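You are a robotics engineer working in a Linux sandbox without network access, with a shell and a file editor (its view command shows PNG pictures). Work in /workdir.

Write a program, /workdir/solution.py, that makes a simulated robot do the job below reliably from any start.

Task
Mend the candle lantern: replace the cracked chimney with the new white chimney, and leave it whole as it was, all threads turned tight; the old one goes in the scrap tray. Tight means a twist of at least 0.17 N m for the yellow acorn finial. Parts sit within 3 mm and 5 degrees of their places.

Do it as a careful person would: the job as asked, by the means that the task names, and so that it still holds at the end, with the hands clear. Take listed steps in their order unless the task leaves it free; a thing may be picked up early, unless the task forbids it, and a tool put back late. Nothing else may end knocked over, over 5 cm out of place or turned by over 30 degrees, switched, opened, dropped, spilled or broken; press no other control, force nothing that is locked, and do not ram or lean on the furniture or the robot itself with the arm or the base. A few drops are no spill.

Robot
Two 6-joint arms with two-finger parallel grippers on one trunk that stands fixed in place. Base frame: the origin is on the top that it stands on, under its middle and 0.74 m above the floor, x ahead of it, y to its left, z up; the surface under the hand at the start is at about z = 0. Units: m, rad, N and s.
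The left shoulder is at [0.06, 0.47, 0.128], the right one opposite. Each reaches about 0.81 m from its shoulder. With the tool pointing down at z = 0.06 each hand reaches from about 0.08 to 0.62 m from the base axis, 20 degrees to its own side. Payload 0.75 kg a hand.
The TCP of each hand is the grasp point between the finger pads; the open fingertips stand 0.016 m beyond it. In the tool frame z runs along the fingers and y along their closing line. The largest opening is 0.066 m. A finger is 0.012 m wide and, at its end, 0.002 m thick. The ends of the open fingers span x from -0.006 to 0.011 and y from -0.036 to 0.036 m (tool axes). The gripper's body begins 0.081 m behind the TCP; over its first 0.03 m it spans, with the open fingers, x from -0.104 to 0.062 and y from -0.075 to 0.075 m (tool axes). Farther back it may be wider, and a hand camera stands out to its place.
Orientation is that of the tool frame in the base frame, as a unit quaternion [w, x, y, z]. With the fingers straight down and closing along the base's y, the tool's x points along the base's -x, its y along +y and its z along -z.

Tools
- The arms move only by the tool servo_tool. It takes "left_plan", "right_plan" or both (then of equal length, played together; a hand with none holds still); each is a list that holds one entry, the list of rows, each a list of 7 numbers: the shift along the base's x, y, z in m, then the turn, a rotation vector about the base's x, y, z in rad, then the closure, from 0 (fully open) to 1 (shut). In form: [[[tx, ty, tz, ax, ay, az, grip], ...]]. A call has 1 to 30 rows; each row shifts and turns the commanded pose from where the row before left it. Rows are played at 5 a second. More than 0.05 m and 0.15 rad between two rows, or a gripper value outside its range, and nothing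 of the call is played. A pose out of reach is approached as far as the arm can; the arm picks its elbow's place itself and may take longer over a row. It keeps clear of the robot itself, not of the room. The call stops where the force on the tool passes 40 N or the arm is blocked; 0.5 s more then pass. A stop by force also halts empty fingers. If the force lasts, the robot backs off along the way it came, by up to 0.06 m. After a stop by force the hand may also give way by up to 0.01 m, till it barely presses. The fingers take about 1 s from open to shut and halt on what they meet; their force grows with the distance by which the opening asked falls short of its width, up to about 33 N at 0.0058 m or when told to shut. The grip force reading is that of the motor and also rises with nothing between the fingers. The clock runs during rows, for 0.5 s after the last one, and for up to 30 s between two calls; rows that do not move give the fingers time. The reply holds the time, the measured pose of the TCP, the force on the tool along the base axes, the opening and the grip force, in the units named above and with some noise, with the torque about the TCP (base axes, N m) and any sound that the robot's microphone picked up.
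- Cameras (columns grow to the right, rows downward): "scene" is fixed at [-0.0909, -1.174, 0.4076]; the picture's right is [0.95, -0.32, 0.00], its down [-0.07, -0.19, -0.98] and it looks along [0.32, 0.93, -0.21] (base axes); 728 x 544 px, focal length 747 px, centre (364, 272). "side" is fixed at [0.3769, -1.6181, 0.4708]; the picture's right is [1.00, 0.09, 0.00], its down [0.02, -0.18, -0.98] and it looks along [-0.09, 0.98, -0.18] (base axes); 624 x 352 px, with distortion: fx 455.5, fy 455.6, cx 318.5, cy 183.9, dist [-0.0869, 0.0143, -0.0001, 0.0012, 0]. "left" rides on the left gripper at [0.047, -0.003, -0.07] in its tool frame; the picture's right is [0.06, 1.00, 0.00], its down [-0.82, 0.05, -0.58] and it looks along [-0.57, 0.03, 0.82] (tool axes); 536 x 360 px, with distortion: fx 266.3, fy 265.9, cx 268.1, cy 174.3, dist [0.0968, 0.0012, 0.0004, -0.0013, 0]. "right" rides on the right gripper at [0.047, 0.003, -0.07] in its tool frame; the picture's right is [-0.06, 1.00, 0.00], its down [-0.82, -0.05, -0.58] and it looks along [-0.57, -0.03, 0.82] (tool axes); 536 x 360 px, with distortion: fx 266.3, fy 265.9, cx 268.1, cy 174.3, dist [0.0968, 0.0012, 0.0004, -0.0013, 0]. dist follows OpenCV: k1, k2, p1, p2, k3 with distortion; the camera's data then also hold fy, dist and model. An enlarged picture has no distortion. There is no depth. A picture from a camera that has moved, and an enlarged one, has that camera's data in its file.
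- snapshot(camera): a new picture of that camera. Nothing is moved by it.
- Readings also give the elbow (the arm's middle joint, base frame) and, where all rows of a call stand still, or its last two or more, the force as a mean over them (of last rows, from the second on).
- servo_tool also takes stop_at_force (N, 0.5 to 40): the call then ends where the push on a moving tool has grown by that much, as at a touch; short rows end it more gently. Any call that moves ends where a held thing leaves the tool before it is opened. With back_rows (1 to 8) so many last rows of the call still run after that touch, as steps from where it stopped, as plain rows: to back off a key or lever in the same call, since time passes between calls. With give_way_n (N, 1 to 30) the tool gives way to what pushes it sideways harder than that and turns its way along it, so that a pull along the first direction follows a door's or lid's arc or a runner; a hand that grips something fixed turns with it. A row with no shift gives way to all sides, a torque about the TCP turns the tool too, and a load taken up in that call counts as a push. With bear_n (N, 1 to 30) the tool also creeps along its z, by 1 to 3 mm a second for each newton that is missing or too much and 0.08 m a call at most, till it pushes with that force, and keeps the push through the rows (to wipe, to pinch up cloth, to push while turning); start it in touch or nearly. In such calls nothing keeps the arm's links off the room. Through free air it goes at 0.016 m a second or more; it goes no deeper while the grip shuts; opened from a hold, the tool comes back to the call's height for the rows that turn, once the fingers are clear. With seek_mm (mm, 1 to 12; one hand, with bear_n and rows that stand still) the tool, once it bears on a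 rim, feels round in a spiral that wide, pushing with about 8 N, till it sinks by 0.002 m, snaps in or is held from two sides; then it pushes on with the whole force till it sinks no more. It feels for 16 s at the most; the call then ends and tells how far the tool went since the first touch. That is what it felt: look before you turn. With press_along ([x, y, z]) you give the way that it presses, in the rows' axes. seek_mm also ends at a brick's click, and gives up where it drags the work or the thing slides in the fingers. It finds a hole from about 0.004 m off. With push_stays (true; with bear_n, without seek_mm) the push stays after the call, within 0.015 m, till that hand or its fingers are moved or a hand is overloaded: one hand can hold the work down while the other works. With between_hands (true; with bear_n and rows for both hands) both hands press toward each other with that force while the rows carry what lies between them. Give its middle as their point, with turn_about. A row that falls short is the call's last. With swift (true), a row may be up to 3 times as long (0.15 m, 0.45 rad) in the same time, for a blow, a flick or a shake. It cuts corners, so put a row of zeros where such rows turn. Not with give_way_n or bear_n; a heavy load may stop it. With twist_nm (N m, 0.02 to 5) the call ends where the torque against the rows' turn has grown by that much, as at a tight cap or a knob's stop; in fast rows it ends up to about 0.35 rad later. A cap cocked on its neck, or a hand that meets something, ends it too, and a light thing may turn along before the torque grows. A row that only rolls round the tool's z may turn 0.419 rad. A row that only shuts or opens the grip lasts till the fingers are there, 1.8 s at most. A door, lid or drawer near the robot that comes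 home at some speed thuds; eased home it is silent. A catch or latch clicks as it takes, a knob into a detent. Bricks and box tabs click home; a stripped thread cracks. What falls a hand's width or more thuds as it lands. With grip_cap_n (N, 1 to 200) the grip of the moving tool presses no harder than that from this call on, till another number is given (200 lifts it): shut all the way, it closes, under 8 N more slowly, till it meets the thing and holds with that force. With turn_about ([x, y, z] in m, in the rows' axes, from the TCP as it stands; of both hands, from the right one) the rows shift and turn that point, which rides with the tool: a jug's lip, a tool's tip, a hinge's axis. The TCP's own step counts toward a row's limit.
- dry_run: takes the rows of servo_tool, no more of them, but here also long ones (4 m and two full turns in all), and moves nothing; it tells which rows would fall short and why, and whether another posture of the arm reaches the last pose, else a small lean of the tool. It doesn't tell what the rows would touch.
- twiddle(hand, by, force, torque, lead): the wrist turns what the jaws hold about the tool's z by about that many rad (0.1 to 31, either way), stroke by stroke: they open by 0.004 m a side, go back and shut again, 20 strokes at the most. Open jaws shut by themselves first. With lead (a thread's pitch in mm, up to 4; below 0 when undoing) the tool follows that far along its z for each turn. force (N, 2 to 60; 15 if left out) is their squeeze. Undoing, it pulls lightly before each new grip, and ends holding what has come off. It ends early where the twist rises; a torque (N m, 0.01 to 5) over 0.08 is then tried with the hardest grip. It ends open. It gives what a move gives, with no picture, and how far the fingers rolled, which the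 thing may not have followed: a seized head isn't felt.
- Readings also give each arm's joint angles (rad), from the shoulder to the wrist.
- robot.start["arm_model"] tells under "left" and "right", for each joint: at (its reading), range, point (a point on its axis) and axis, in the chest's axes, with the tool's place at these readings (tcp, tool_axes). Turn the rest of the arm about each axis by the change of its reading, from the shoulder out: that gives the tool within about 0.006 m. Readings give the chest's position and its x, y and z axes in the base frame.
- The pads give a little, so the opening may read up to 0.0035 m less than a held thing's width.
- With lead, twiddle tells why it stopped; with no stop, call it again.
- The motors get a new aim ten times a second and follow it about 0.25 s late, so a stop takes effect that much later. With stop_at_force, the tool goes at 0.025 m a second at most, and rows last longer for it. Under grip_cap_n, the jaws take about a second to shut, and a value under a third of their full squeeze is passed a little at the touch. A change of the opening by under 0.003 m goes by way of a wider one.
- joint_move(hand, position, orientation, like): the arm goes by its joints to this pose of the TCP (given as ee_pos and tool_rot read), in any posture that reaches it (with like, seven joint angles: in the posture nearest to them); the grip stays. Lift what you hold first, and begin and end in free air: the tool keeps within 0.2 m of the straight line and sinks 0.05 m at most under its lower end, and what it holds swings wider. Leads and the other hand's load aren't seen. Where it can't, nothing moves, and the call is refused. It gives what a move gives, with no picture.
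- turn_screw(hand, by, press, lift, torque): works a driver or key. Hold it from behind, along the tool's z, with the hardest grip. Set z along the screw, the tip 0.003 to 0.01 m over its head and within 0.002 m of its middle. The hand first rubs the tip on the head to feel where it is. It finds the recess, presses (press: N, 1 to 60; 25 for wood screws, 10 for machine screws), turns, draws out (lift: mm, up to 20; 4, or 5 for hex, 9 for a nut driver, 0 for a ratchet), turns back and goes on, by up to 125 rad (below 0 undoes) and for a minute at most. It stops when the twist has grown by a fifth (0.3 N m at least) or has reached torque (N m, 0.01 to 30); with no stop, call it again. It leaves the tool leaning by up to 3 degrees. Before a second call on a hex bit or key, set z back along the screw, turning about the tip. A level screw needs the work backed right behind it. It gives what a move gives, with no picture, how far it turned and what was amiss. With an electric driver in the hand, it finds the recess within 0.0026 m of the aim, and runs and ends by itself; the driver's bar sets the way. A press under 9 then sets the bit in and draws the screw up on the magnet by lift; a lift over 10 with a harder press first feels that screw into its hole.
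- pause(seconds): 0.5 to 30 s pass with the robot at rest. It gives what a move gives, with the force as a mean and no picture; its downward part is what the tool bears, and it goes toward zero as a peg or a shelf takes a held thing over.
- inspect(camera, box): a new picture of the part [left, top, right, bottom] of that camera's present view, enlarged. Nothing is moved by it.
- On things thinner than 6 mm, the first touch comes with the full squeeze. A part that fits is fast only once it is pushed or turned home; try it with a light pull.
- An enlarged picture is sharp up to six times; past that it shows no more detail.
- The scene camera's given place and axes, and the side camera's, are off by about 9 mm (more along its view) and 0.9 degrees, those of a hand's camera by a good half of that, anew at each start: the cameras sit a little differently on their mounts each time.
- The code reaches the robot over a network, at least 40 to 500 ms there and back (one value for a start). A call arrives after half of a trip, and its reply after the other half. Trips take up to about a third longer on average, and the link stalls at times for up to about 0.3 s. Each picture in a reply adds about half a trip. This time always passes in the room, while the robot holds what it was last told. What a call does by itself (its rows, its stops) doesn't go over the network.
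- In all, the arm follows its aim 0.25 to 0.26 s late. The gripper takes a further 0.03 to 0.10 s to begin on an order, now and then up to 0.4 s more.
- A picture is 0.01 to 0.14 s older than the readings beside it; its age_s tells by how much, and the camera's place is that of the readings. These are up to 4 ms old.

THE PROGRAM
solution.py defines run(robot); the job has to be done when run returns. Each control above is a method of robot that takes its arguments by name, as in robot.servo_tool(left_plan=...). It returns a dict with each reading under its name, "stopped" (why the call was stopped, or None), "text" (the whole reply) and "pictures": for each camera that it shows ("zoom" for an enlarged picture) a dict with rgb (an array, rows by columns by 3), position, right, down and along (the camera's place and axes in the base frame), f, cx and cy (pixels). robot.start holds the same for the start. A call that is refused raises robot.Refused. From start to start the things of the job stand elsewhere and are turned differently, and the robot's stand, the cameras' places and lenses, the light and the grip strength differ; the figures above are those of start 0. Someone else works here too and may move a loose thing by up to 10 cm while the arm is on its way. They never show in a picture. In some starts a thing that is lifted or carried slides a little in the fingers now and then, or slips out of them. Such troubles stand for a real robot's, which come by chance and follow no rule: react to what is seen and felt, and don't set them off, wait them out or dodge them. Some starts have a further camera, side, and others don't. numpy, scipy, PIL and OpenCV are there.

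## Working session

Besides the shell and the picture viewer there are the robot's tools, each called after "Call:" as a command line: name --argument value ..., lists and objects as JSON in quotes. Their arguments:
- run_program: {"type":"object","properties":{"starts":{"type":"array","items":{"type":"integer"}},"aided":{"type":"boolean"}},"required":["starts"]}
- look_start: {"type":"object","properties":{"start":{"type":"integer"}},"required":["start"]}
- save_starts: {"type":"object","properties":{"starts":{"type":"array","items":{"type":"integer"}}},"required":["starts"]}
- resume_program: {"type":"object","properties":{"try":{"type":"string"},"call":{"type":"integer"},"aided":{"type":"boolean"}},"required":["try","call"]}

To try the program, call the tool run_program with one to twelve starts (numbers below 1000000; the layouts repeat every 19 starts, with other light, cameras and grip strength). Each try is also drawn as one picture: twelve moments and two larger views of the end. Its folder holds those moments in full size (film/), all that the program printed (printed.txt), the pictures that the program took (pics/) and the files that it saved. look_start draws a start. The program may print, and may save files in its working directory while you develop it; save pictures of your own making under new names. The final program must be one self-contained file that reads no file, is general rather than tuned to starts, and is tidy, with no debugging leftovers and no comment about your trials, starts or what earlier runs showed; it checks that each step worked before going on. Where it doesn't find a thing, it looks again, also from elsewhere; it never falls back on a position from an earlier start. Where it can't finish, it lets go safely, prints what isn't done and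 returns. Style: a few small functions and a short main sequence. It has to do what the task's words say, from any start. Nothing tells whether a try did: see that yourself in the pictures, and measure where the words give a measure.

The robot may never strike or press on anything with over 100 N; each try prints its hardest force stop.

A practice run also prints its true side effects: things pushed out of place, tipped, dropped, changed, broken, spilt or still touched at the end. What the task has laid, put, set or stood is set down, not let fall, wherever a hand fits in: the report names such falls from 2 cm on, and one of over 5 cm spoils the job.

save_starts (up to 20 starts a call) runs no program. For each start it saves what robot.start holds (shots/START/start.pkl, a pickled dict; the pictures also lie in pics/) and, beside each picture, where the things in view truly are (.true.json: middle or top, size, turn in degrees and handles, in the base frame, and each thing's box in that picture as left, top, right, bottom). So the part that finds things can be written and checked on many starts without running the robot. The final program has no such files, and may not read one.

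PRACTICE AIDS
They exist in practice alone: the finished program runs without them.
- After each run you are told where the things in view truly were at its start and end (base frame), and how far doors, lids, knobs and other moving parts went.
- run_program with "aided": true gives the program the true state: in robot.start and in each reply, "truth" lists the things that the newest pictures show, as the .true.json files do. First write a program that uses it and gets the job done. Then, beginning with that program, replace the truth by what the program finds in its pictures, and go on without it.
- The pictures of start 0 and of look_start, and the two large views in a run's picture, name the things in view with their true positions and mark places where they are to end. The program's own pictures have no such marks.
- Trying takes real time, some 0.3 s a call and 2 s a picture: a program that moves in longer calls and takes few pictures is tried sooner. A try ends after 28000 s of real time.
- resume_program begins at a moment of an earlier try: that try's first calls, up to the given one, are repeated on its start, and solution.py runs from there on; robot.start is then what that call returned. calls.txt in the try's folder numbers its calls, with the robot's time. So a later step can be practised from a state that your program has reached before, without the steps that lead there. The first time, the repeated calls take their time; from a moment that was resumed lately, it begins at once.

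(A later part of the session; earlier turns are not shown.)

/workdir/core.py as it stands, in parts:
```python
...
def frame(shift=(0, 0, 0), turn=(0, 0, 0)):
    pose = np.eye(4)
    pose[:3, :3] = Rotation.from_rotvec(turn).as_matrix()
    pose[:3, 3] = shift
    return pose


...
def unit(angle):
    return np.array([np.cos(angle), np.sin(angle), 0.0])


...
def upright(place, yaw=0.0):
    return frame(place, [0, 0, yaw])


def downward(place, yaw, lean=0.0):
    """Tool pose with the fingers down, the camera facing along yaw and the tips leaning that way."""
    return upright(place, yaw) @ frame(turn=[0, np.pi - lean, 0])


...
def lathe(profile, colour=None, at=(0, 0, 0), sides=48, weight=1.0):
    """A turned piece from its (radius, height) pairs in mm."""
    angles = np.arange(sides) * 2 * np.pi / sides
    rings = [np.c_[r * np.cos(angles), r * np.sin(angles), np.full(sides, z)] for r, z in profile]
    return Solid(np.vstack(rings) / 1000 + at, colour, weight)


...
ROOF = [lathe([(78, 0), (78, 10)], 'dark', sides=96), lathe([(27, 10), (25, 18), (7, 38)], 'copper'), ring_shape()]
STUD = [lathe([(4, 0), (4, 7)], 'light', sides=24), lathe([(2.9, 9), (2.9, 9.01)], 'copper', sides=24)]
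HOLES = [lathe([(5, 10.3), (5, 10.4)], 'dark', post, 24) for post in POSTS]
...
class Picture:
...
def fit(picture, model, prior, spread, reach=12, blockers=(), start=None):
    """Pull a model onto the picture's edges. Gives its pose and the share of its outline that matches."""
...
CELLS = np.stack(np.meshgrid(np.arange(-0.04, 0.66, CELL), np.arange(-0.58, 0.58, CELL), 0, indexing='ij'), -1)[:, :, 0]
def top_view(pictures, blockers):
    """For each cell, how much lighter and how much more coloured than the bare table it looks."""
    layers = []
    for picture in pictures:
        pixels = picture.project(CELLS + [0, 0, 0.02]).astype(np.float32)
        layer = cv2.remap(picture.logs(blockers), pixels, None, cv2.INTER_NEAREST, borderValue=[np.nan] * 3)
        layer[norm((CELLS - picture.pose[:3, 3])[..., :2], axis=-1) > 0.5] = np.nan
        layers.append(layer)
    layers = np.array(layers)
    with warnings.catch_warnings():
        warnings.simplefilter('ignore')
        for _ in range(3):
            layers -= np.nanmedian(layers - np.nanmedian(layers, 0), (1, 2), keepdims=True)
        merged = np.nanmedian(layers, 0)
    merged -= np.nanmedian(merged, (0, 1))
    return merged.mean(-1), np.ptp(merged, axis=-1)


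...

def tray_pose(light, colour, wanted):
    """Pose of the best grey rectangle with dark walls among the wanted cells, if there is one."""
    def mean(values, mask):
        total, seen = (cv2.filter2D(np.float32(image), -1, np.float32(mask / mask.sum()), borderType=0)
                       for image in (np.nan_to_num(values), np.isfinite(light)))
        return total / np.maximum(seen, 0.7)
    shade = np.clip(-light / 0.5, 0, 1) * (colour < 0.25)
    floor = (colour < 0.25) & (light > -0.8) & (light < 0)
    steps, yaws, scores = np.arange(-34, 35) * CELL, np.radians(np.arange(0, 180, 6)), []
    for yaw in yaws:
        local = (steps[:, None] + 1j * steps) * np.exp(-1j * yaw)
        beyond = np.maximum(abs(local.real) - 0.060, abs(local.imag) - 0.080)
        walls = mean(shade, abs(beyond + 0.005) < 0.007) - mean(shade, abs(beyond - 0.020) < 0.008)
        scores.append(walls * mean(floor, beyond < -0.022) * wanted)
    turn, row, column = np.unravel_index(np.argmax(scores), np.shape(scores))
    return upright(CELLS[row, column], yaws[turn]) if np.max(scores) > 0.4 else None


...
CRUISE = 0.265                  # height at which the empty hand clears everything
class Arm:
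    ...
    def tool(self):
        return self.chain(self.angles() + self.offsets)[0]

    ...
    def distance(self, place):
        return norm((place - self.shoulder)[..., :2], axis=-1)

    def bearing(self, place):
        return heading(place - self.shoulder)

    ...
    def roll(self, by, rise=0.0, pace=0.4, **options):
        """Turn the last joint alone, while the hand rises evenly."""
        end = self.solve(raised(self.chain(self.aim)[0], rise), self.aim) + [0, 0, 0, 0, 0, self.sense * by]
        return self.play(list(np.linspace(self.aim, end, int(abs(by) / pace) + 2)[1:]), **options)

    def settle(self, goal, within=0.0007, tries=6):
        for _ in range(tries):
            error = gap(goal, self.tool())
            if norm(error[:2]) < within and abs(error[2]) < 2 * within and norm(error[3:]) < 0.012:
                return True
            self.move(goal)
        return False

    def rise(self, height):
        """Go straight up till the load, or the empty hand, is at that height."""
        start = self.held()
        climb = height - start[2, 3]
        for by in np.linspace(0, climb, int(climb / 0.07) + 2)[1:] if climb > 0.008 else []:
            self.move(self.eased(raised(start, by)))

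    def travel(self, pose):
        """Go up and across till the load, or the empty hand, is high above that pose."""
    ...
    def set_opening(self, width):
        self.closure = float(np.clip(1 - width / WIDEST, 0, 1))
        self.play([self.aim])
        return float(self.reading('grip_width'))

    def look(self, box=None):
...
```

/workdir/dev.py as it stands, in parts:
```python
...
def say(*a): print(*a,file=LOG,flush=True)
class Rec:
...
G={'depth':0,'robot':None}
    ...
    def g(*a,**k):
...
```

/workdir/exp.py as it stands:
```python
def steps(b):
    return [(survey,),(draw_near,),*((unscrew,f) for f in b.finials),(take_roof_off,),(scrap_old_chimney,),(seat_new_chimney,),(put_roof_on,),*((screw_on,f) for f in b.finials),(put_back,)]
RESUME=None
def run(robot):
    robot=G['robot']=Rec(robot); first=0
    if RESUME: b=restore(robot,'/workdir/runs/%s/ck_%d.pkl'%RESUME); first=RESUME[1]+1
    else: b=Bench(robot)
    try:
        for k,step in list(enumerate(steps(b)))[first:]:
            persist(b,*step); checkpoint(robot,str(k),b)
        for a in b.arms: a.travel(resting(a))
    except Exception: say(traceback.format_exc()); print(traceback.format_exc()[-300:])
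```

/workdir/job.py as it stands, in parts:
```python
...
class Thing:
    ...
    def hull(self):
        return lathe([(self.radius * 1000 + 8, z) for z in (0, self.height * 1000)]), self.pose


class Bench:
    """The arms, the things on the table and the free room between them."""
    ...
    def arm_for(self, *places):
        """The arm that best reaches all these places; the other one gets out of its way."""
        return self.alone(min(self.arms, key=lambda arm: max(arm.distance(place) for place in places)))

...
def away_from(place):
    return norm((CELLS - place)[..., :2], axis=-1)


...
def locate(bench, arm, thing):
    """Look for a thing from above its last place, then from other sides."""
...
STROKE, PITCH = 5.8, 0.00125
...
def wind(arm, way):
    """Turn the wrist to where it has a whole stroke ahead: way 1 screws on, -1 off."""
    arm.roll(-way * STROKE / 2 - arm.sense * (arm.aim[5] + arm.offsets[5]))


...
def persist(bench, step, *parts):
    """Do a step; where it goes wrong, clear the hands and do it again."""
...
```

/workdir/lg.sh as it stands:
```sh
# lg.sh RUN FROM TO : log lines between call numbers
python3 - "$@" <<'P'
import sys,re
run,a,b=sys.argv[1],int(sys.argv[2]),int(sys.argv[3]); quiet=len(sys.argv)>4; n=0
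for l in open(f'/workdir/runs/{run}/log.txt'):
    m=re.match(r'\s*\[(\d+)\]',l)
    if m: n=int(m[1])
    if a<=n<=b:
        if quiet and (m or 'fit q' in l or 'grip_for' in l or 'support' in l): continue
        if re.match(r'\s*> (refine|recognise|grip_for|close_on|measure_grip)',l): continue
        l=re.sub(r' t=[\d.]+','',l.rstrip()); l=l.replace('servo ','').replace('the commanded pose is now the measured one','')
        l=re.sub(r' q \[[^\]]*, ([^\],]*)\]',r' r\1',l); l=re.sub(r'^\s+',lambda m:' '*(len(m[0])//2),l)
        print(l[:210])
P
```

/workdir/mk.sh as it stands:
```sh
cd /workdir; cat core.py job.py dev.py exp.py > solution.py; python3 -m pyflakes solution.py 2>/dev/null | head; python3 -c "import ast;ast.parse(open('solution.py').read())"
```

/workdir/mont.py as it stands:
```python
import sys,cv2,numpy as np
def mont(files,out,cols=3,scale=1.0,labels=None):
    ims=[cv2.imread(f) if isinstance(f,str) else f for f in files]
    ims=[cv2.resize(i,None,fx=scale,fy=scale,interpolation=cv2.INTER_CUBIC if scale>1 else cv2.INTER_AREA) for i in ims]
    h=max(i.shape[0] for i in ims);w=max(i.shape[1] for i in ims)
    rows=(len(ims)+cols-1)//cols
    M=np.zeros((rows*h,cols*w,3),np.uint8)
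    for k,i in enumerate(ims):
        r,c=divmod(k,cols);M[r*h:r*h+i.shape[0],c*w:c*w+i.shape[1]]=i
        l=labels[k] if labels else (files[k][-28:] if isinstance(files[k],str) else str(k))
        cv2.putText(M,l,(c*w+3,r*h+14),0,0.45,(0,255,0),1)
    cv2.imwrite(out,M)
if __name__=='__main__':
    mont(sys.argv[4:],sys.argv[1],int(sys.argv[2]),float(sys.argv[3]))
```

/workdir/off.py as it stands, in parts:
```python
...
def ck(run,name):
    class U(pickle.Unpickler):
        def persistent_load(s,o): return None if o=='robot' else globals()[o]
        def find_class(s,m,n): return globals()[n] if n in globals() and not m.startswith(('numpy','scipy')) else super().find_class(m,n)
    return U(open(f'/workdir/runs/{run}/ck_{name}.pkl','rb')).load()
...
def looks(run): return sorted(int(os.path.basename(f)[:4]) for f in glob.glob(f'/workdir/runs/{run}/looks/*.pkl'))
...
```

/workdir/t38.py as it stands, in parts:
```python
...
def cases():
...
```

View /workdir/v/a.png

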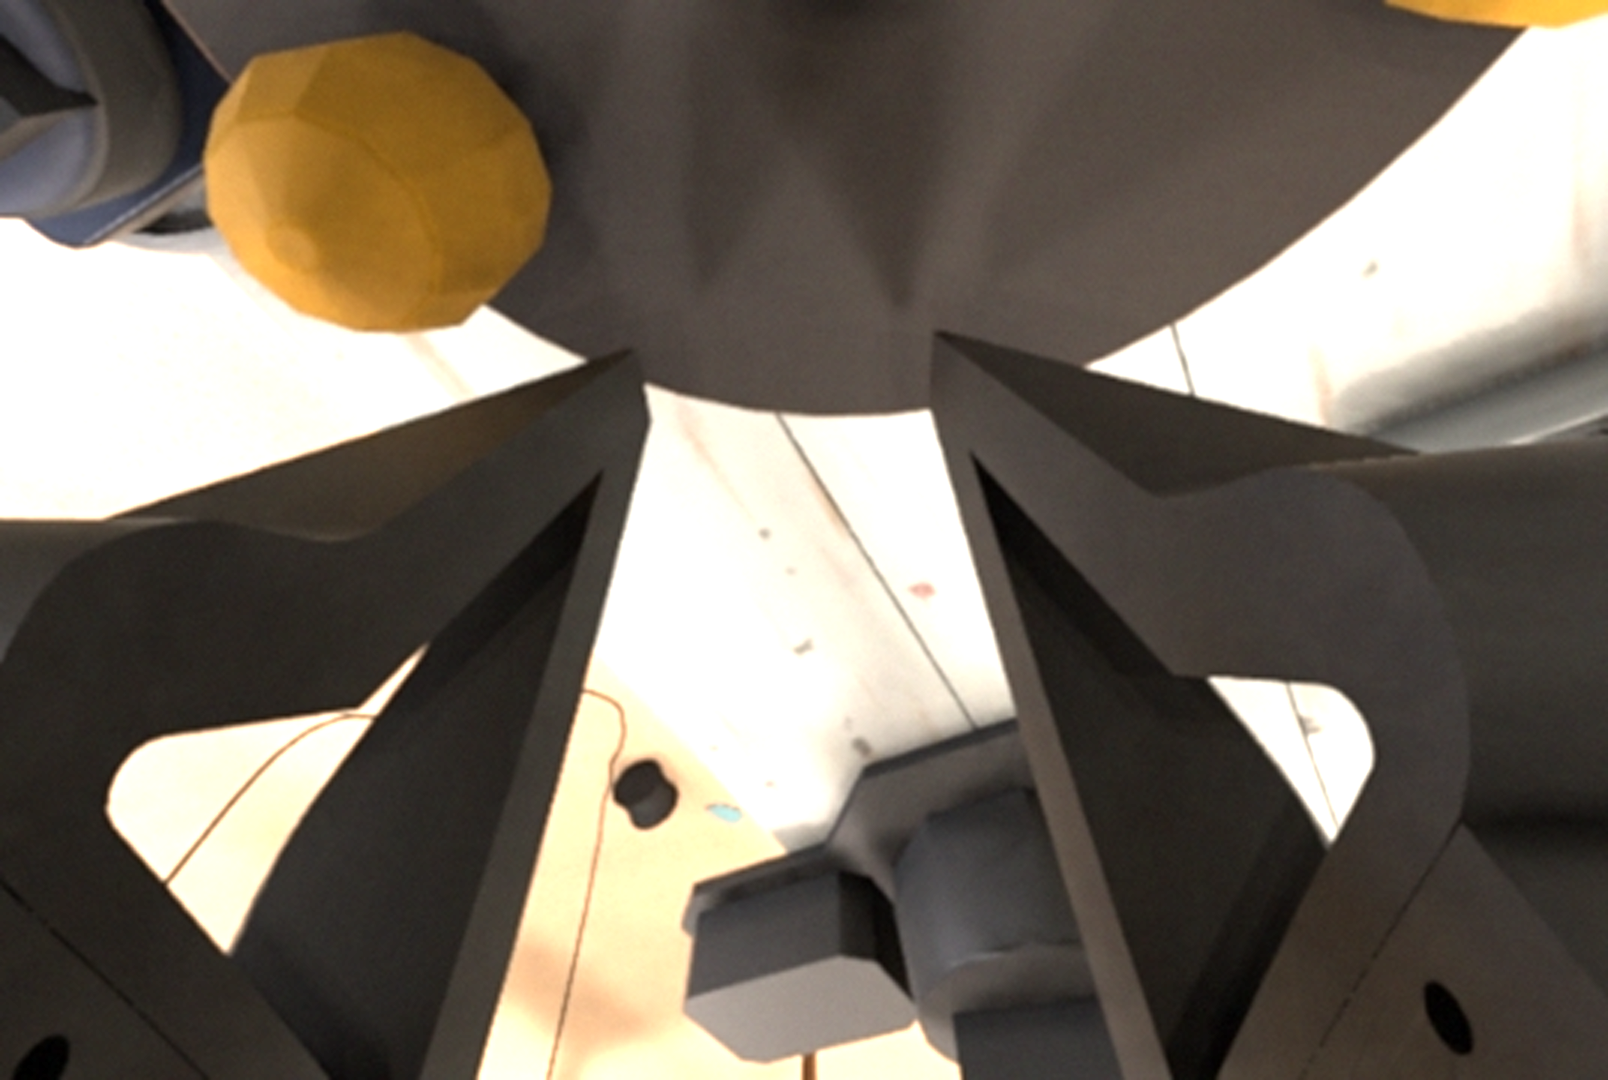

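```bash
cd /workdir && cat > exp_clear.py <<'E'
def true_lantern(robot):
    t=[t for t in robot.truth if t['name']=='black candle lantern'][0]; return np.r_[t['centre'][:2],np.radians(t['yaw'])*.05]
def run(robot):
    robot=G['robot']=Rec(robot); b=Bench(robot)
    try:
        persist(b,survey); L=b.lantern; arm=b.arm_for(L.place)
        for width,z,d0 in ((0.0234,0.195,0.056),(0.0234,0.188,0.060),(0.0234,0.181,0.062),(0.036,0.188,0.066),(0.036,0.181,0.068),(0.036,0.203,0.058)):
            locate(b,arm,L); arm.set_opening(width)
            a=min((L.yaw+np.radians(k) for k in (30,150)),key=lambda a:arm.distance(L.place+0.06*unit(a)))
            last=None
            for d in np.arange(d0,0.042,-0.002):
                p=L.place*[1,1,0]+d*unit(a)+[0,0,z]; f=arm.bearing(p)
                if last is None:
                    arm.travel(downward(p,f)); wind(arm,1)
                arm.settle(downward(p,f+STROKE/2),0.0007); arm.look()
                if last is None: last=true_lantern(robot)
                t0=arm.tool()
                try: arm.roll(STROKE); arm.roll(-STROKE)
                except Trouble as e: print(e)
                arm.look(); now=true_lantern(robot)
                print('w',width,'z',z,'d %.3f'%d,'tool z %.4f d %.4f'%(t0[2,3],norm((t0[:3,3]-L.place)[:2])),'moved',((now-last)*1e3).round(0))
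                if norm(now-last)>0.0025: break
            arm.rise(CRUISE)
    except Exception: say(traceback.format_exc()); print(traceback.format_exc()[-300:])
E
cp exp_clear.py exp.py; sh mk.sh
```

```text
(no output)
```

Call:
run_program --starts '[45]' --aided true

```text
start 45: the program ran to its end; ended at 808 s after 373 calls; force stops 0; side effects: none; picture: runs/034_start45/film.png
truly, at the start (base frame, m): black candle lantern middle [0.382, -0.128, 0.084], turned -108.0 degrees; white chimney middle [0.216, -0.233, 0.062], turned -7.0 degrees; round lantern roof middle [0.382, -0.128, 0.189], turned -108.0 degrees; yellow acorn finial middle [0.441, -0.147, 0.175], turned -108.0 degrees; yellow acorn finial middle [0.37, -0.067, 0.175], turned -108.0 degrees; yellow acorn finial middle [0.336, -0.169, 0.175], turned -108.0 degrees; cracked chimney middle [0.382, -0.128, 0.086], turned -108.0 degrees; scrap tray top [0.325, -0.39, 0.004], turned -90.0 degrees; black dowel leg middle [0.301, 0.464, 0.048], turned -90.0 degrees; woolly sheep body middle [0.405, 0.495, 0.03], turned -90.0 degrees; black dowel leg middle [0.301, 0.516, 0.048], turned -90.0 degrees; black dowel leg middle [0.249, 0.464, 0.048], turned -90.0 degrees; black dowel leg middle [0.249, 0.516, 0.048], turned -90.0 degrees; scrap tray middle [0.325, -0.39, 0.015], turned -90.0 degrees; finished sample sheep middle [0.565, 0.32, 0.097], turned -102.0 degrees; red drilled plinth middle [0.335, 0.3, 0.02], turned -90.0 degrees
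truly, at the end (base frame, m): black candle lantern middle [0.458, -0.09, 0.084], turned -93.0 degrees; white chimney middle [0.216, -0.233, 0.062], turned -7.0 degrees; round lantern roof middle [0.458, -0.09, 0.189], turned -93.0 degrees; yellow acorn finial middle [0.52, -0.093, 0.175], turned -93.0 degrees; yellow acorn finial middle [0.429, -0.035, 0.175], turned -93.0 degrees; yellow acorn finial middle [0.424, -0.142, 0.175], turned -93.0 degrees; cracked chimney middle [0.458, -0.09, 0.086], turned -92.0 degrees; scrap tray top [0.325, -0.39, 0.004], turned -90.0 degrees; leaflet middle [0.631, -0.215, 0.133], turned -93.0 degrees; black dowel leg middle [0.301, 0.464, 0.048], turned -90.0 degrees; black dowel leg middle [0.249, 0.464, 0.048], turned -90.0 degrees; black dowel leg middle [0.301, 0.516, 0.048], turned -90.0 degrees; black dowel leg middle [0.249, 0.516, 0.048], turned -90.0 degrees; woolly sheep body middle [0.405, 0.495, 0.03], turned -90.0 degrees; red drilled plinth middle [0.335, 0.3, 0.02], turned -90.0 degrees; wooden crow middle [0.35, 0.124, 0.041], turned -90.0 degrees
survey: the lantern is not to be seen
survey: the scrap tray is not to be seen
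w 0.0234 z 0.195 d 0.056 tool z 0.1944 d 0.0557 moved [0. 0. 0.]
w 0.0234 z 0.195 d 0.054 tool z 0.1963 d 0.0541 moved [0. 0. 0.]
w 0.0234 z 0.195 d 0.052 tool z 0.1963 d 0.0516 moved [0. 0. 0.]
w 0.0234 z 0.195 d 0.050 tool z 0.1951 d 0.0496 moved [1. 0. 0.]
w 0.0234 z 0.195 d 0.048 tool z 0.1964 d 0.0476 moved [2. 1. 0.]
w 0.0234 z 0.195 d 0.046 tool z 0.1956 d 0.0455 moved [22.  3.  4.]
w 0.0234 z 0.188 d 0.060 tool z 0.1882 d 0.0597 moved [0. 0. 0.]
w 0.0234 z 0.188 d 0.058 tool z 0.1886 d 0.0578 moved [0. 0. 0.]
w 0.0234 z 0.188 d 0.056 tool z 0.1882 d 0.0563 moved [0. 0. 0.]
w 0.0234 z 0.188 d 0.054 tool z 0.1886 d 0.0541 moved [-1. -1. -1.]
w 0.0234 z 0.188 d 0.052 tool z 0.1869 d 0.0522 moved [17.  6.  4.]
w 0.0234 z 0.181 d 0.062 tool z 0.1813 d 0.0616 moved [0. 0. 0.]
w 0.0234 z 0.181 d 0.060 tool z 0.1816 d 0.0596 moved [1. 0. 1.]
w 0.0234 z 0.181 d 0.058 tool z 0.1806 d 0.0576 moved [13.  8.  4.]
w 0.036 z 0.188 d 0.066 tool z 0.1876 d 0.0660 moved [0. 0. 0.]
w 0.036 z 0.188 d 0.064 tool z 0.1883 d 0.0633 moved [0. 0. 0.]
w 0.036 z 0.188 d 0.062 tool z 0.1870 d 0.0617 moved [0. 0. 0.]
w 0.036 z 0.188 d 0.060 tool z 0.1886 d 0.0601 moved [0. 0. 0.]
w 0.036 z 0.188 d 0.058 tool z 0.1889 d 0.0582 moved [2. 2. 1.]
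w 0.036 z 0.181 d 0.068 tool z 0.1798 d 0.0681 moved [0. 0. 0.]
w 0.036 z 0.181 d 0.066 tool z 0.1807 d 0.0662 moved [0. 0. 0.]
w 0.036 z 0.181 d 0.064 tool z 0.1803 d 0.0646 moved [ 0.  0. -1.]
w 0.036 z 0.181 d 0.062 tool z 0.1821 d 0.0617 moved [ 0.  0. -1.]
w 0.036 z 0.181 d 0.060 tool z 0.1815 d 0.0607 moved [21. 16. -1.]
w 0.036 z 0.203 d 0.058 tool z 0.2032 d 0.0582 moved [0. 1. 0.]
w 0.036 z 0.203 d 0.056 tool z 0.1941 d 0.0555 moved [0. 1. 0.]
w 0.036 z 0.203 d 0.054 tool z 0.2012 d 0.0541 moved [1. 3. 0.]
```

```bash
cd /workdir && sh lg.sh 034_start45 0 90 | grep -v "^ *\[" | cut -c1-150 | head -90; python3 - <<'E'
exec(open('/workdir/off.py').read())
print(looks('034_start45')[:30], looks('033_start45')[:16])
E
```

```text
> survey  n=0
    fit q=0.99 p[-1.7  4.1 86.7] tilt[  0.1 -32.9] yaw-85.9 pic 5
    fit q=0.55 p[-1.4 -4.5 96. ] tilt[  0.1 -32.3] yaw-85.8 pic 5
    fit q=0.99 p[-1.7  4.1 86.7] tilt[  0.1 -32.9] yaw-85.9 pic 5
    fit q=0.31 p[ 3.4 -2.6 81.2] tilt[  0.4 -32.7] yaw-85.8 pic 5
    fit q=0.99 p[-1.7  4.1 86.7] tilt[  0.1 -32.9] yaw-85.9 pic 5
    fit q=0.20 p[342.6 366.3  -8.1] tilt[-2.3  0.5] yaw38.3 pic 5
    fit q=0.11 p[286.6 420.8  -2.8] tilt[-1.5  0.4] yaw106.9 pic 5
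    fit q=0.09 p[306.  335.8  -4.2] tilt[-1.6  1.5] yaw37.4 pic 8
    fit q=0.12 p[427.1 365.3   1.8] tilt[-0.7 -2.2] yaw45.0 pic 8
    fit q=0.11 p[272.5 289.3   2.2] tilt[0.5 0.1] yaw36.6 pic 11
    fit q=0.09 p[226.9 268.6 -12.4] tilt[ 0.1 -0.9] yaw69.6 pic 11
    fit q=0.44 p[335.  -70.9  -7.1] tilt[4.5 0.2] yaw18.8 pic 14
    fit q=0.11 p[216.  220.1 -15. ] tilt[ 0.3 -0.9] yaw109.4 pic 14
! survey TROUBLE the lantern is not to be seen
> clear_hands  n=14
> survey  n=14
    fit q=0.99 p[-1.7  4.  86.9] tilt[  0.4 -32.8] yaw-86.1 pic 19
    fit q=0.99 p[-1.7  4.  86.9] tilt[  0.4 -32.8] yaw-86.1 pic 19
    fit q=0.99 p[-1.7  4.  86.9] tilt[  0.4 -32.8] yaw-86.1 pic 19
    fit q=0.99 p[-1.7  4.  86.9] tilt[  0.4 -32.8] yaw-86.1 pic 19
    fit q=0.99 p[-1.7  4.  86.9] tilt[  0.4 -32.8] yaw-86.1 pic 19
    fit q=0.10 p[304.8 396.9   6.9] tilt[0.5 0.9] yaw112.2 pic 19
    fit q=0.17 p[343.4 279.5  -6.5] tilt[-0.2 -0.6] yaw23.6 pic 19
    fit q=0.11 p[440.  321.  -17.1] tilt[ 0.6 -0.1] yaw13.2 pic 22
    fit q=0.08 p[443.2 283.4  -4.5] tilt[ 0.3 -1.5] yaw50.4 pic 22
    fit q=0.83 p[ 349.4 -127.    -7.3] tilt[6.6 1.3] yaw12.9 pic 25
    fit q=0.83 p[ 349.4 -127.1   -7.3] tilt[6.6 1.3] yaw12.9 pic 25
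    fit q=0.83 p[ 349.3 -127.1   -7.3] tilt[6.6 1.3] yaw13.0 pic 25
    fit q=0.84 p[ 349.4 -127.1   -7.3] tilt[6.6 1.3] yaw132.7 pic 25
    fit q=0.84 p[ 349.3 -127.1   -7.3] tilt[6.6 1.3] yaw-106.9 pic 25
    fit q=0.14 p[-19.1  -6.6   9. ] tilt[0.8 1.5] yaw44.9 pic 28
    fit q=0.16 p[-33.2 -44.6  -4. ] tilt[-2.8  1.2] yaw37.0 pic 28
    fit q=0.76 p[ 354.1 -114.9  -12.6] tilt[6.6 0.3] yaw12.3 pic 31
    fit q=0.76 p[ 354.2 -114.9  -12.6] tilt[6.6 0.3] yaw12.3 pic 31
    fit q=0.76 p[ 354.1 -114.9  -12.6] tilt[6.6 0.3] yaw12.4 pic 31
    fit q=0.77 p[ 354.1 -114.9  -12.6] tilt[6.6 0.3] yaw132.1 pic 31
    fit q=0.82 p[ 354.1 -114.9  -12.6] tilt[6.6 0.3] yaw-107.6 pic 31
    fit q=0.83 p[ 351.9 -112.   -18.8] tilt[ 6.4 -0.5] yaw11.6 pic 35
    fit q=0.83 p[ 351.9 -112.   -18.8] tilt[ 6.4 -0.5] yaw11.6 pic 35
    fit q=0.82 p[ 351.9 -112.   -18.9] tilt[ 6.4 -0.5] yaw11.6 pic 35
    fit q=0.81 p[ 351.9 -112.   -18.8] tilt[ 6.4 -0.5] yaw131.4 pic 35
    fit q=0.85 p[ 351.8 -112.   -18.8] tilt[ 6.4 -0.5] yaw-108.4 pic 35
    fit q=0.80 p[ 351.6 -131.    11.5] tilt[6.  2.3] yaw12.1 pic 38
    fit q=0.80 p[ 351.6 -131.    11.6] tilt[6.  2.3] yaw12.1 pic 38
    fit q=0.80 p[ 351.6 -131.    11.6] tilt[6.  2.3] yaw12.1 pic 38
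    fit q=0.82 p[ 351.5 -131.    11.5] tilt[6.  2.2] yaw132.1 pic 38
    fit q=0.84 p[ 351.6 -131.    11.5] tilt[6.  2.2] yaw-107.7 pic 38
    fit q=0.96 p[-0.3  2.1 74.3] tilt[  0.2 -32.7] yaw-94.2 pic 45
    fit q=0.96 p[-0.3  2.1 74.3] tilt[  0.2 -32.7] yaw-94.2 pic 45
    fit q=0.96 p[-0.3  2.1 74.3] tilt[  0.2 -32.7] yaw-94.2 pic 45
    fit q=0.96 p[-0.3  2.1 74.3] tilt[  0.2 -32.7] yaw-94.2 pic 45
    fit q=0.54 p[ 4.3 -1.  88.5] tilt[ -0.3 -33.3] yaw-94.2 pic 45
    fit q=0.71 p[ 367.3 -135.7  -11.7] tilt[-0.1  2.4] yaw14.1 pic 45
    fit q=0.71 p[ 367.3 -135.7  -11.7] tilt[-0.2  2.4] yaw14.2 pic 45
    fit q=0.71 p[ 367.3 -135.7  -11.7] tilt[-0.2  2.4] yaw14.2 pic 45
    fit q=0.71 p[ 367.3 -135.7  -11.7] tilt[-0.2  2.4] yaw134.2 pic 45
    fit q=0.79 p[ 367.3 -135.7  -11.7] tilt[-0.2  2.4] yaw-105.5 pic 45
    fit q=0.08 p[ 467.3 -261.8    7.8] tilt[0.5 0.3] yaw114.2 pic 48
    fit q=0.08 p[ 432.8 -337.7    2.1] tilt[0.5 0. ] yaw95.2 pic 48
    fit q=0.73 p[ 385.8 -129.7   -1.7] tilt[-0.9  2.3] yaw15.6 pic 51
    fit q=0.12 p[335.   -2.2  -5.4] tilt[ 0.9 -1.2] yaw90.8 pic 51
    fit q=0.73 p[ 385.8 -129.7   -1.7] tilt[-0.9  2.3] yaw15.6 pic 51
    fit q=0.71 p[ 385.8 -129.7   -1.6] tilt[-0.9  2.3] yaw135.7 pic 51
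    fit q=0.80 p[ 385.7 -129.7   -1.7] tilt[-0.9  2.3] yaw-104.4 pic 51
    fit q=0.11 p[207.9 130.8  -6.3] tilt[ 0.3 -0.9] yaw71.1 pic 54
    fit q=0.10 p[150.5 166.8  -0.9] tilt[1.9 0.2] yaw97.5 pic 54
    fit q=0.70 p[ 384.8 -134.1   -0.2] tilt[-0.3  1.9] yaw15.5 pic 57
    fit q=0.69 p[ 384.8 -134.1   -0.2] tilt[-0.2  1.9] yaw15.4 pic 57
    fit q=0.70 p[ 384.8 -134.2   -0.2] tilt[-0.3  1.9] yaw15.5 pic 57
    fit q=0.70 p[ 384.8 -134.2   -0.2] tilt[-0.3  1.9] yaw135.5 pic 57
    fit q=0.80 p[ 384.8 -134.2   -0.2] tilt[-0.3  1.9] yaw-104.5 pic 57
    fit q=0.71 p[ 385.7 -130.9   -0.4] tilt[-0.5  1.9] yaw15.7 pic 61
    fit q=0.71 p[ 385.7 -130.9   -0.4] tilt[-0.5  1.9] yaw15.7 pic 61
    fit q=0.72 p[ 385.7 -130.9   -0.4] tilt[-0.5  1.9] yaw15.7 pic 61
    fit q=0.71 p[ 385.7 -130.9   -0.3] tilt[-0.5  1.9] yaw135.7 pic 61
    fit q=0.80 p[ 385.8 -130.9   -0.3] tilt[-0.5  1.9] yaw-104.3 pic 61
    fit q=0.72 p[ 376.5 -139.9   -7.1] tilt[-0.5  2.6] yaw14.7 pic 64
    fit q=0.12 p[374.6 -82.    2.4] tilt[ 0.2 -0.6] yaw70.0 pic 64
    fit q=0.72 p[ 376.5 -139.9   -7.1] tilt[-0.5  2.6] yaw14.8 pic 64
    fit q=0.73 p[ 376.5 -139.9   -7.2] tilt[-0.5  2.6] yaw134.8 pic 64
    fit q=0.78 p[ 376.5 -139.9   -7.2] tilt[-0.5  2.7] yaw-105.1 pic 64
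 > calibrate   n=67
  > find_offsets   p[ 385.7 -129.7   -1.7] tilt[ 0. -0.] yaw-107.6 n=67
  < find_offsets (p[ 387.5 -127.1    0. ] tilt[ 0. -0.] yaw-108.6, 2.7457)
 > chart   n=67
    fit q=0.23 p[389.3 116.8  -0.1] tilt[-0.  0.] yaw-86.3 pic 19
    fit q=0.14 p[408.3 517.2   0.1] tilt[0. 0.] yaw45.4 pic 22
    fit q=0.19 p[449.4 306.2   0.6] tilt[0. 0.] yaw8.1 pic 25
    fit q=0.75 p[ 222.3 -237.    -0.4] tilt[-0.  0.] yaw-70.5 pic 28
[5, 8, 11, 14, 19, 22, 25, 28, 31, 35, 38, 45, 48, 51, 54, 57, 61, 64, 72, 75, 78, 81, 84, 88, 91, 98, 101, 104, 107, 110] [5, 8, 11, 14, 17, 21, 24, 31, 34, 37, 40, 43, 47, 50, 58, 59]
```

```bash
cd /workdir && cat > t43.py <<'E'
exec(open('off.py').read())
import re
src=open('core.py').read(); i=src.index('def tray_pose'); j=src.index('# ---',i)
exec(src[i:j].replace("return upright(CELLS[row, column], yaws[turn]) if np.max(scores) > 0.4 else None","""S=np.max(scores,0); far=away_from(CELLS[row,column])>0.1
    return CELLS[row,column],S.max(),S[far].max()""").replace('tray_pose','tray_scores'))
ims=[]
def one(run,b,ns):
    P=[look(run,n,b) for n in ns]
    light,colour=top_view(P,[b.lantern.hull(),b.new.hull()])
    print(run,ns[0],*[np.round(x,2) for x in tray_scores(light,colour,True)],'mean',np.mean([p.rgb.mean() for p in P]).round())
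    return np.hstack([np.clip(np.nan_to_num(light)*120+128,0,255),np.clip(np.nan_to_num(colour)*500,0,255)]).astype(np.uint8)
for d in sorted(glob.glob('runs/03[23]*')):
    run=d[5:]; n,b=ck(run,'0'); ns=[k for k in looks(run) if k<=n][-14:]
    im=one(run,b,ns)
    if run=='033_start45':
        ims.append(im); L=looks('034_start45')
        ims.append(one('034_start45',b,L[4:18])); ims.append(one('034_start45',b,L[18:32]))
cv2.imwrite('v/a.png',cv2.resize(np.vstack(ims),None,fx=2,fy=2))
E
python3 t43.py
```

```text
032_start0 4 [ 0.28 -0.28  0.  ] 0.73 0.33 mean 108.0
032_start15 4 [ 0.28 -0.28  0.  ] 0.69 0.34 mean 82.0
032_start3 4 [ 0.33 -0.29  0.  ] 0.73 0.25 mean 94.0
032_start8 4 [ 0.28 -0.29  0.  ] 0.64 0.3 mean 93.0
033_start3 5 [ 0.33 -0.29  0.  ] 0.72 0.27 mean 94.0
033_start39 5 [ 0.28 -0.28  0.  ] 0.69 0.39 mean 98.0
033_start40 5 [ 0.32 -0.33  0.  ] 0.73 0.33 mean 97.0
033_start45 5 [ 0.34 -0.38  0.  ] 0.47 0.24 mean 76.0
034_start45 19 [-0.02 -0.02  0.  ] 0.3 0.29 mean 79.0
034_start45 72 [ 0.32 -0.39  0.  ] 0.5 0.27 mean 79.0
033_start47 5 [ 0.28 -0.29  0.  ] 0.7 0.23 mean 90.0
033_start50 5 [ 0.33 -0.33  0.  ] 0.72 0.29 mean 94.0
033_start52 5 [ 0.3  -0.34  0.  ] 0.69 0.34 mean 109.0
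033_start54 5 [ 0.34 -0.33  0.  ] 0.75 0.35 mean 97.0
```

View /workdir/v/a.png

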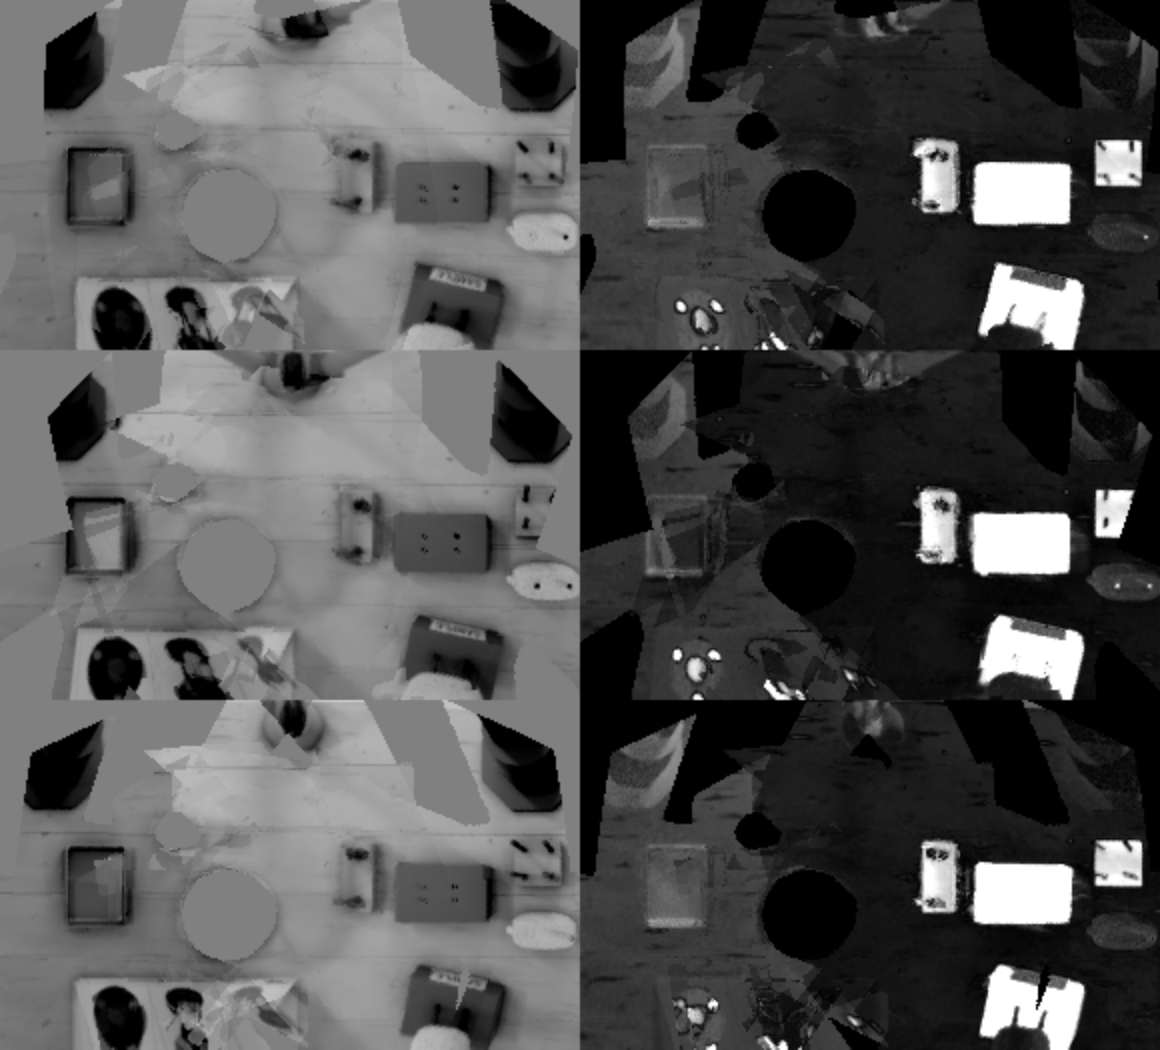

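```bash
cd /workdir && cp core.py core_v5.py && cp job.py job_v5.py && python3 - <<'E'
s=open('core.py').read()
s=s.replace("""STUD = [lathe([(4, 0), (4, 7)], 'light', sides=24), lathe([(2.9, 9), (2.9, 9.01)], 'copper', sides=24)]""","""STUD = [lathe([(3.7, 0), (3.7, 7.5), (2.9, 9)], 'light', sides=24)]""")
s=s.replace("""        warnings.simplefilter('ignore')
        for _ in range(3):""","""        warnings.simplefilter('ignore')
        layers -= np.nanmedian(layers, (1, 2), keepdims=True)
        for _ in range(3):""")
open('core.py','w').write(s)
E
python3 t43.py; cat > t39.py <<'E'
exec(open('t38.py').read().split("if __name__")[0])
C=[(run,n,place,res,look(run,n)) for run,n,place,res in cases()]
steps=np.arange(-3,4)*0.0025
ims=[]
for run,n,place,res,p in C:
    t=time.time()
    f=sorted([fit(p,STUD,frame(place),[0.004,0.004,0.0005,0.003,0.003,0.001],5,start=frame(place+[x,y,0])) for x in steps for y in steps],key=lambda f:-f[1])
    pose,q=f[0]; second=max([g[1] for g in f if norm(g[0][:3,3]-pose[:3,3])>.0008],default=0); far=max([g[1] for g in f if norm(g[0][:3,3]-pose[:3,3])>.002],default=0)
    print(run[:3],run[9:],n,'%.2f %.2f %.2f'%(q,second,far),'' if res is None else ((pose[:2,3]-res[:2])*1e3).round(1),end=' | ')
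print(time.time()-t)
E
python3 t39.py
```

```text
032_start0 4 [ 0.28 -0.28  0.  ] 0.72 0.28 mean 108.0
032_start15 4 [ 0.28 -0.28  0.  ] 0.71 0.35 mean 82.0
032_start3 4 [ 0.33 -0.29  0.  ] 0.72 0.25 mean 94.0
032_start8 4 [ 0.28 -0.29  0.  ] 0.68 0.31 mean 93.0
033_start3 5 [ 0.33 -0.29  0.  ] 0.72 0.25 mean 94.0
033_start39 5 [ 0.28 -0.28  0.  ] 0.74 0.24 mean 98.0
033_start40 5 [ 0.32 -0.33  0.  ] 0.74 0.27 mean 97.0
033_start45 5 [ 0.33 -0.38  0.  ] 0.67 0.31 mean 76.0
034_start45 19 [ 0.33 -0.38  0.  ] 0.33 0.31 mean 79.0
034_start45 72 [ 0.34 -0.38  0.  ] 0.74 0.32 mean 79.0
033_start47 5 [ 0.28 -0.29  0.  ] 0.71 0.23 mean 90.0
033_start50 5 [ 0.33 -0.33  0.  ] 0.77 0.27 mean 94.0
033_start52 5 [ 0.3  -0.34  0.  ] 0.73 0.31 mean 109.0
033_start54 5 [ 0.34 -0.33  0.  ] 0.76 0.31 mean 97.0
030 15 159 0.94 0.38 0.31 [ 0.2 -0. ] | 030 15 364 0.94 0.47 0.33 [-0.1  0. ] | 030 8 165 0.94 0.44 0.31 [ 0.1 -0.2] | 032 0 479 0.94 0.44 0.44 [ 0.2 -0.3] | 032 0 579 0.79 0.53 0.50 [-0.3 -0.2] | 032 0 672 0.83 0.50 0.50 [-0.1 -0.5] | 032 15 445 1.00 0.44 0.38 [ 0.  -0.1] | 032 15 544 0.81 0.56 0.56 [-0.5  0. ] | 032 15 559 0.81 0.56 0.56 [-0.4 -0.2] | 032 15 659 0.65 0.35 0.35 [ 0.1 -0.3] | 032 8 483 0.75 0.50 0.25 [-0.1 -0. ] | 032 8 588 0.81 0.44 0.38 [-0.2 -0.3] | 032 8 687 0.88 0.50 0.50 [0.1 0.3] | 033 3 500 0.88 0.35 0.35 [-0.  -0.2] | 033 3 605 0.82 0.35 0.35 [-0.2  0. ] | 033 3 705 0.87 0.33 0.33 [ 0.1 -0.2] | 033 3 718 0.80 0.67 0.67 [-0.1  0. ] | 033 39 517 0.94 0.31 0.31 [-0.  -0.3] | 033 39 617 0.88 0.40 0.40 [ 0.  -0.1] | 033 39 631 0.88 0.38 0.27 [-0.2 -0.2] | 033 39 730 0.93 0.40 0.27 [-0.2 -0.1] | 033 39 744 1.00 0.25 0.25 [ 0.  -0.3] | 033 40 511 0.88 0.56 0.25 [-0.1 -0.4] | 033 40 608 0.81 0.56 0.56 [-0.3 -0.2] | 033 40 705 0.76 0.59 0.35 [-0.1 -0.2] | 033 45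 501 0.94 0.28 0.28  | 033 45 548 0.89 0.32 0.26 [ 0.5 -0.1] | 033 45 650 0.84 0.32 0.26 [0.1 0.5] | 033 47 543 0.76 0.41 0.41 [-0.3  0.2] | 033 47 639 0.82 0.47 0.47 [-0.4 -0. ] | 033 47 740 0.88 0.35 0.35 [ 0.4 -0. ] | 033 50 475 0.75 0.56 0.44 [ 0.4 -0.1] | 033 50 580 0.75 0.56 0.19 [-0.2  0.6] | 033 50 681 0.94 0.38 0.25 [-0.4  0.5] | 033 52 491 0.82 0.35 0.24 [0.4 0.1] | 033 52 593 0.76 0.24 0.24  | 033 52 642 0.76 0.24 0.24  | 033 52 687 0.78 0.24 0.24  | 033 52 731 0.78 0.24 0.24  | 033 52 781 0.83 0.12 0.12  | 033 54 524 0.88 0.41 0.24 [0.3 0.1] | 033 54 623 0.88 0.35 0.35  | 033 54 668 0.82 0.35 0.35  | 033 54 713 0.88 0.35 0.35  | 033 54 761 0.82 0.35 0.35  | 033 54 806 0.88 0.35 0.35  | 029 15 135 1.00 0.38 0.38 [ 0.2 -0.2] | 029 15 147 0.00 0.00 0.00  | 029 4 140 0.82 0.41 0.24 [0.2 0.5] | 029 4 379 0.82 0.29 0.29  | 029 4 430 0.82 0.29 0.29  | 029 4 474 0.82 0.35 0.35  | 029 4 521 0.88 0.47 0.47  | 029 4 569 0.82 0.41 0.41  | 0.9023029804229736
```

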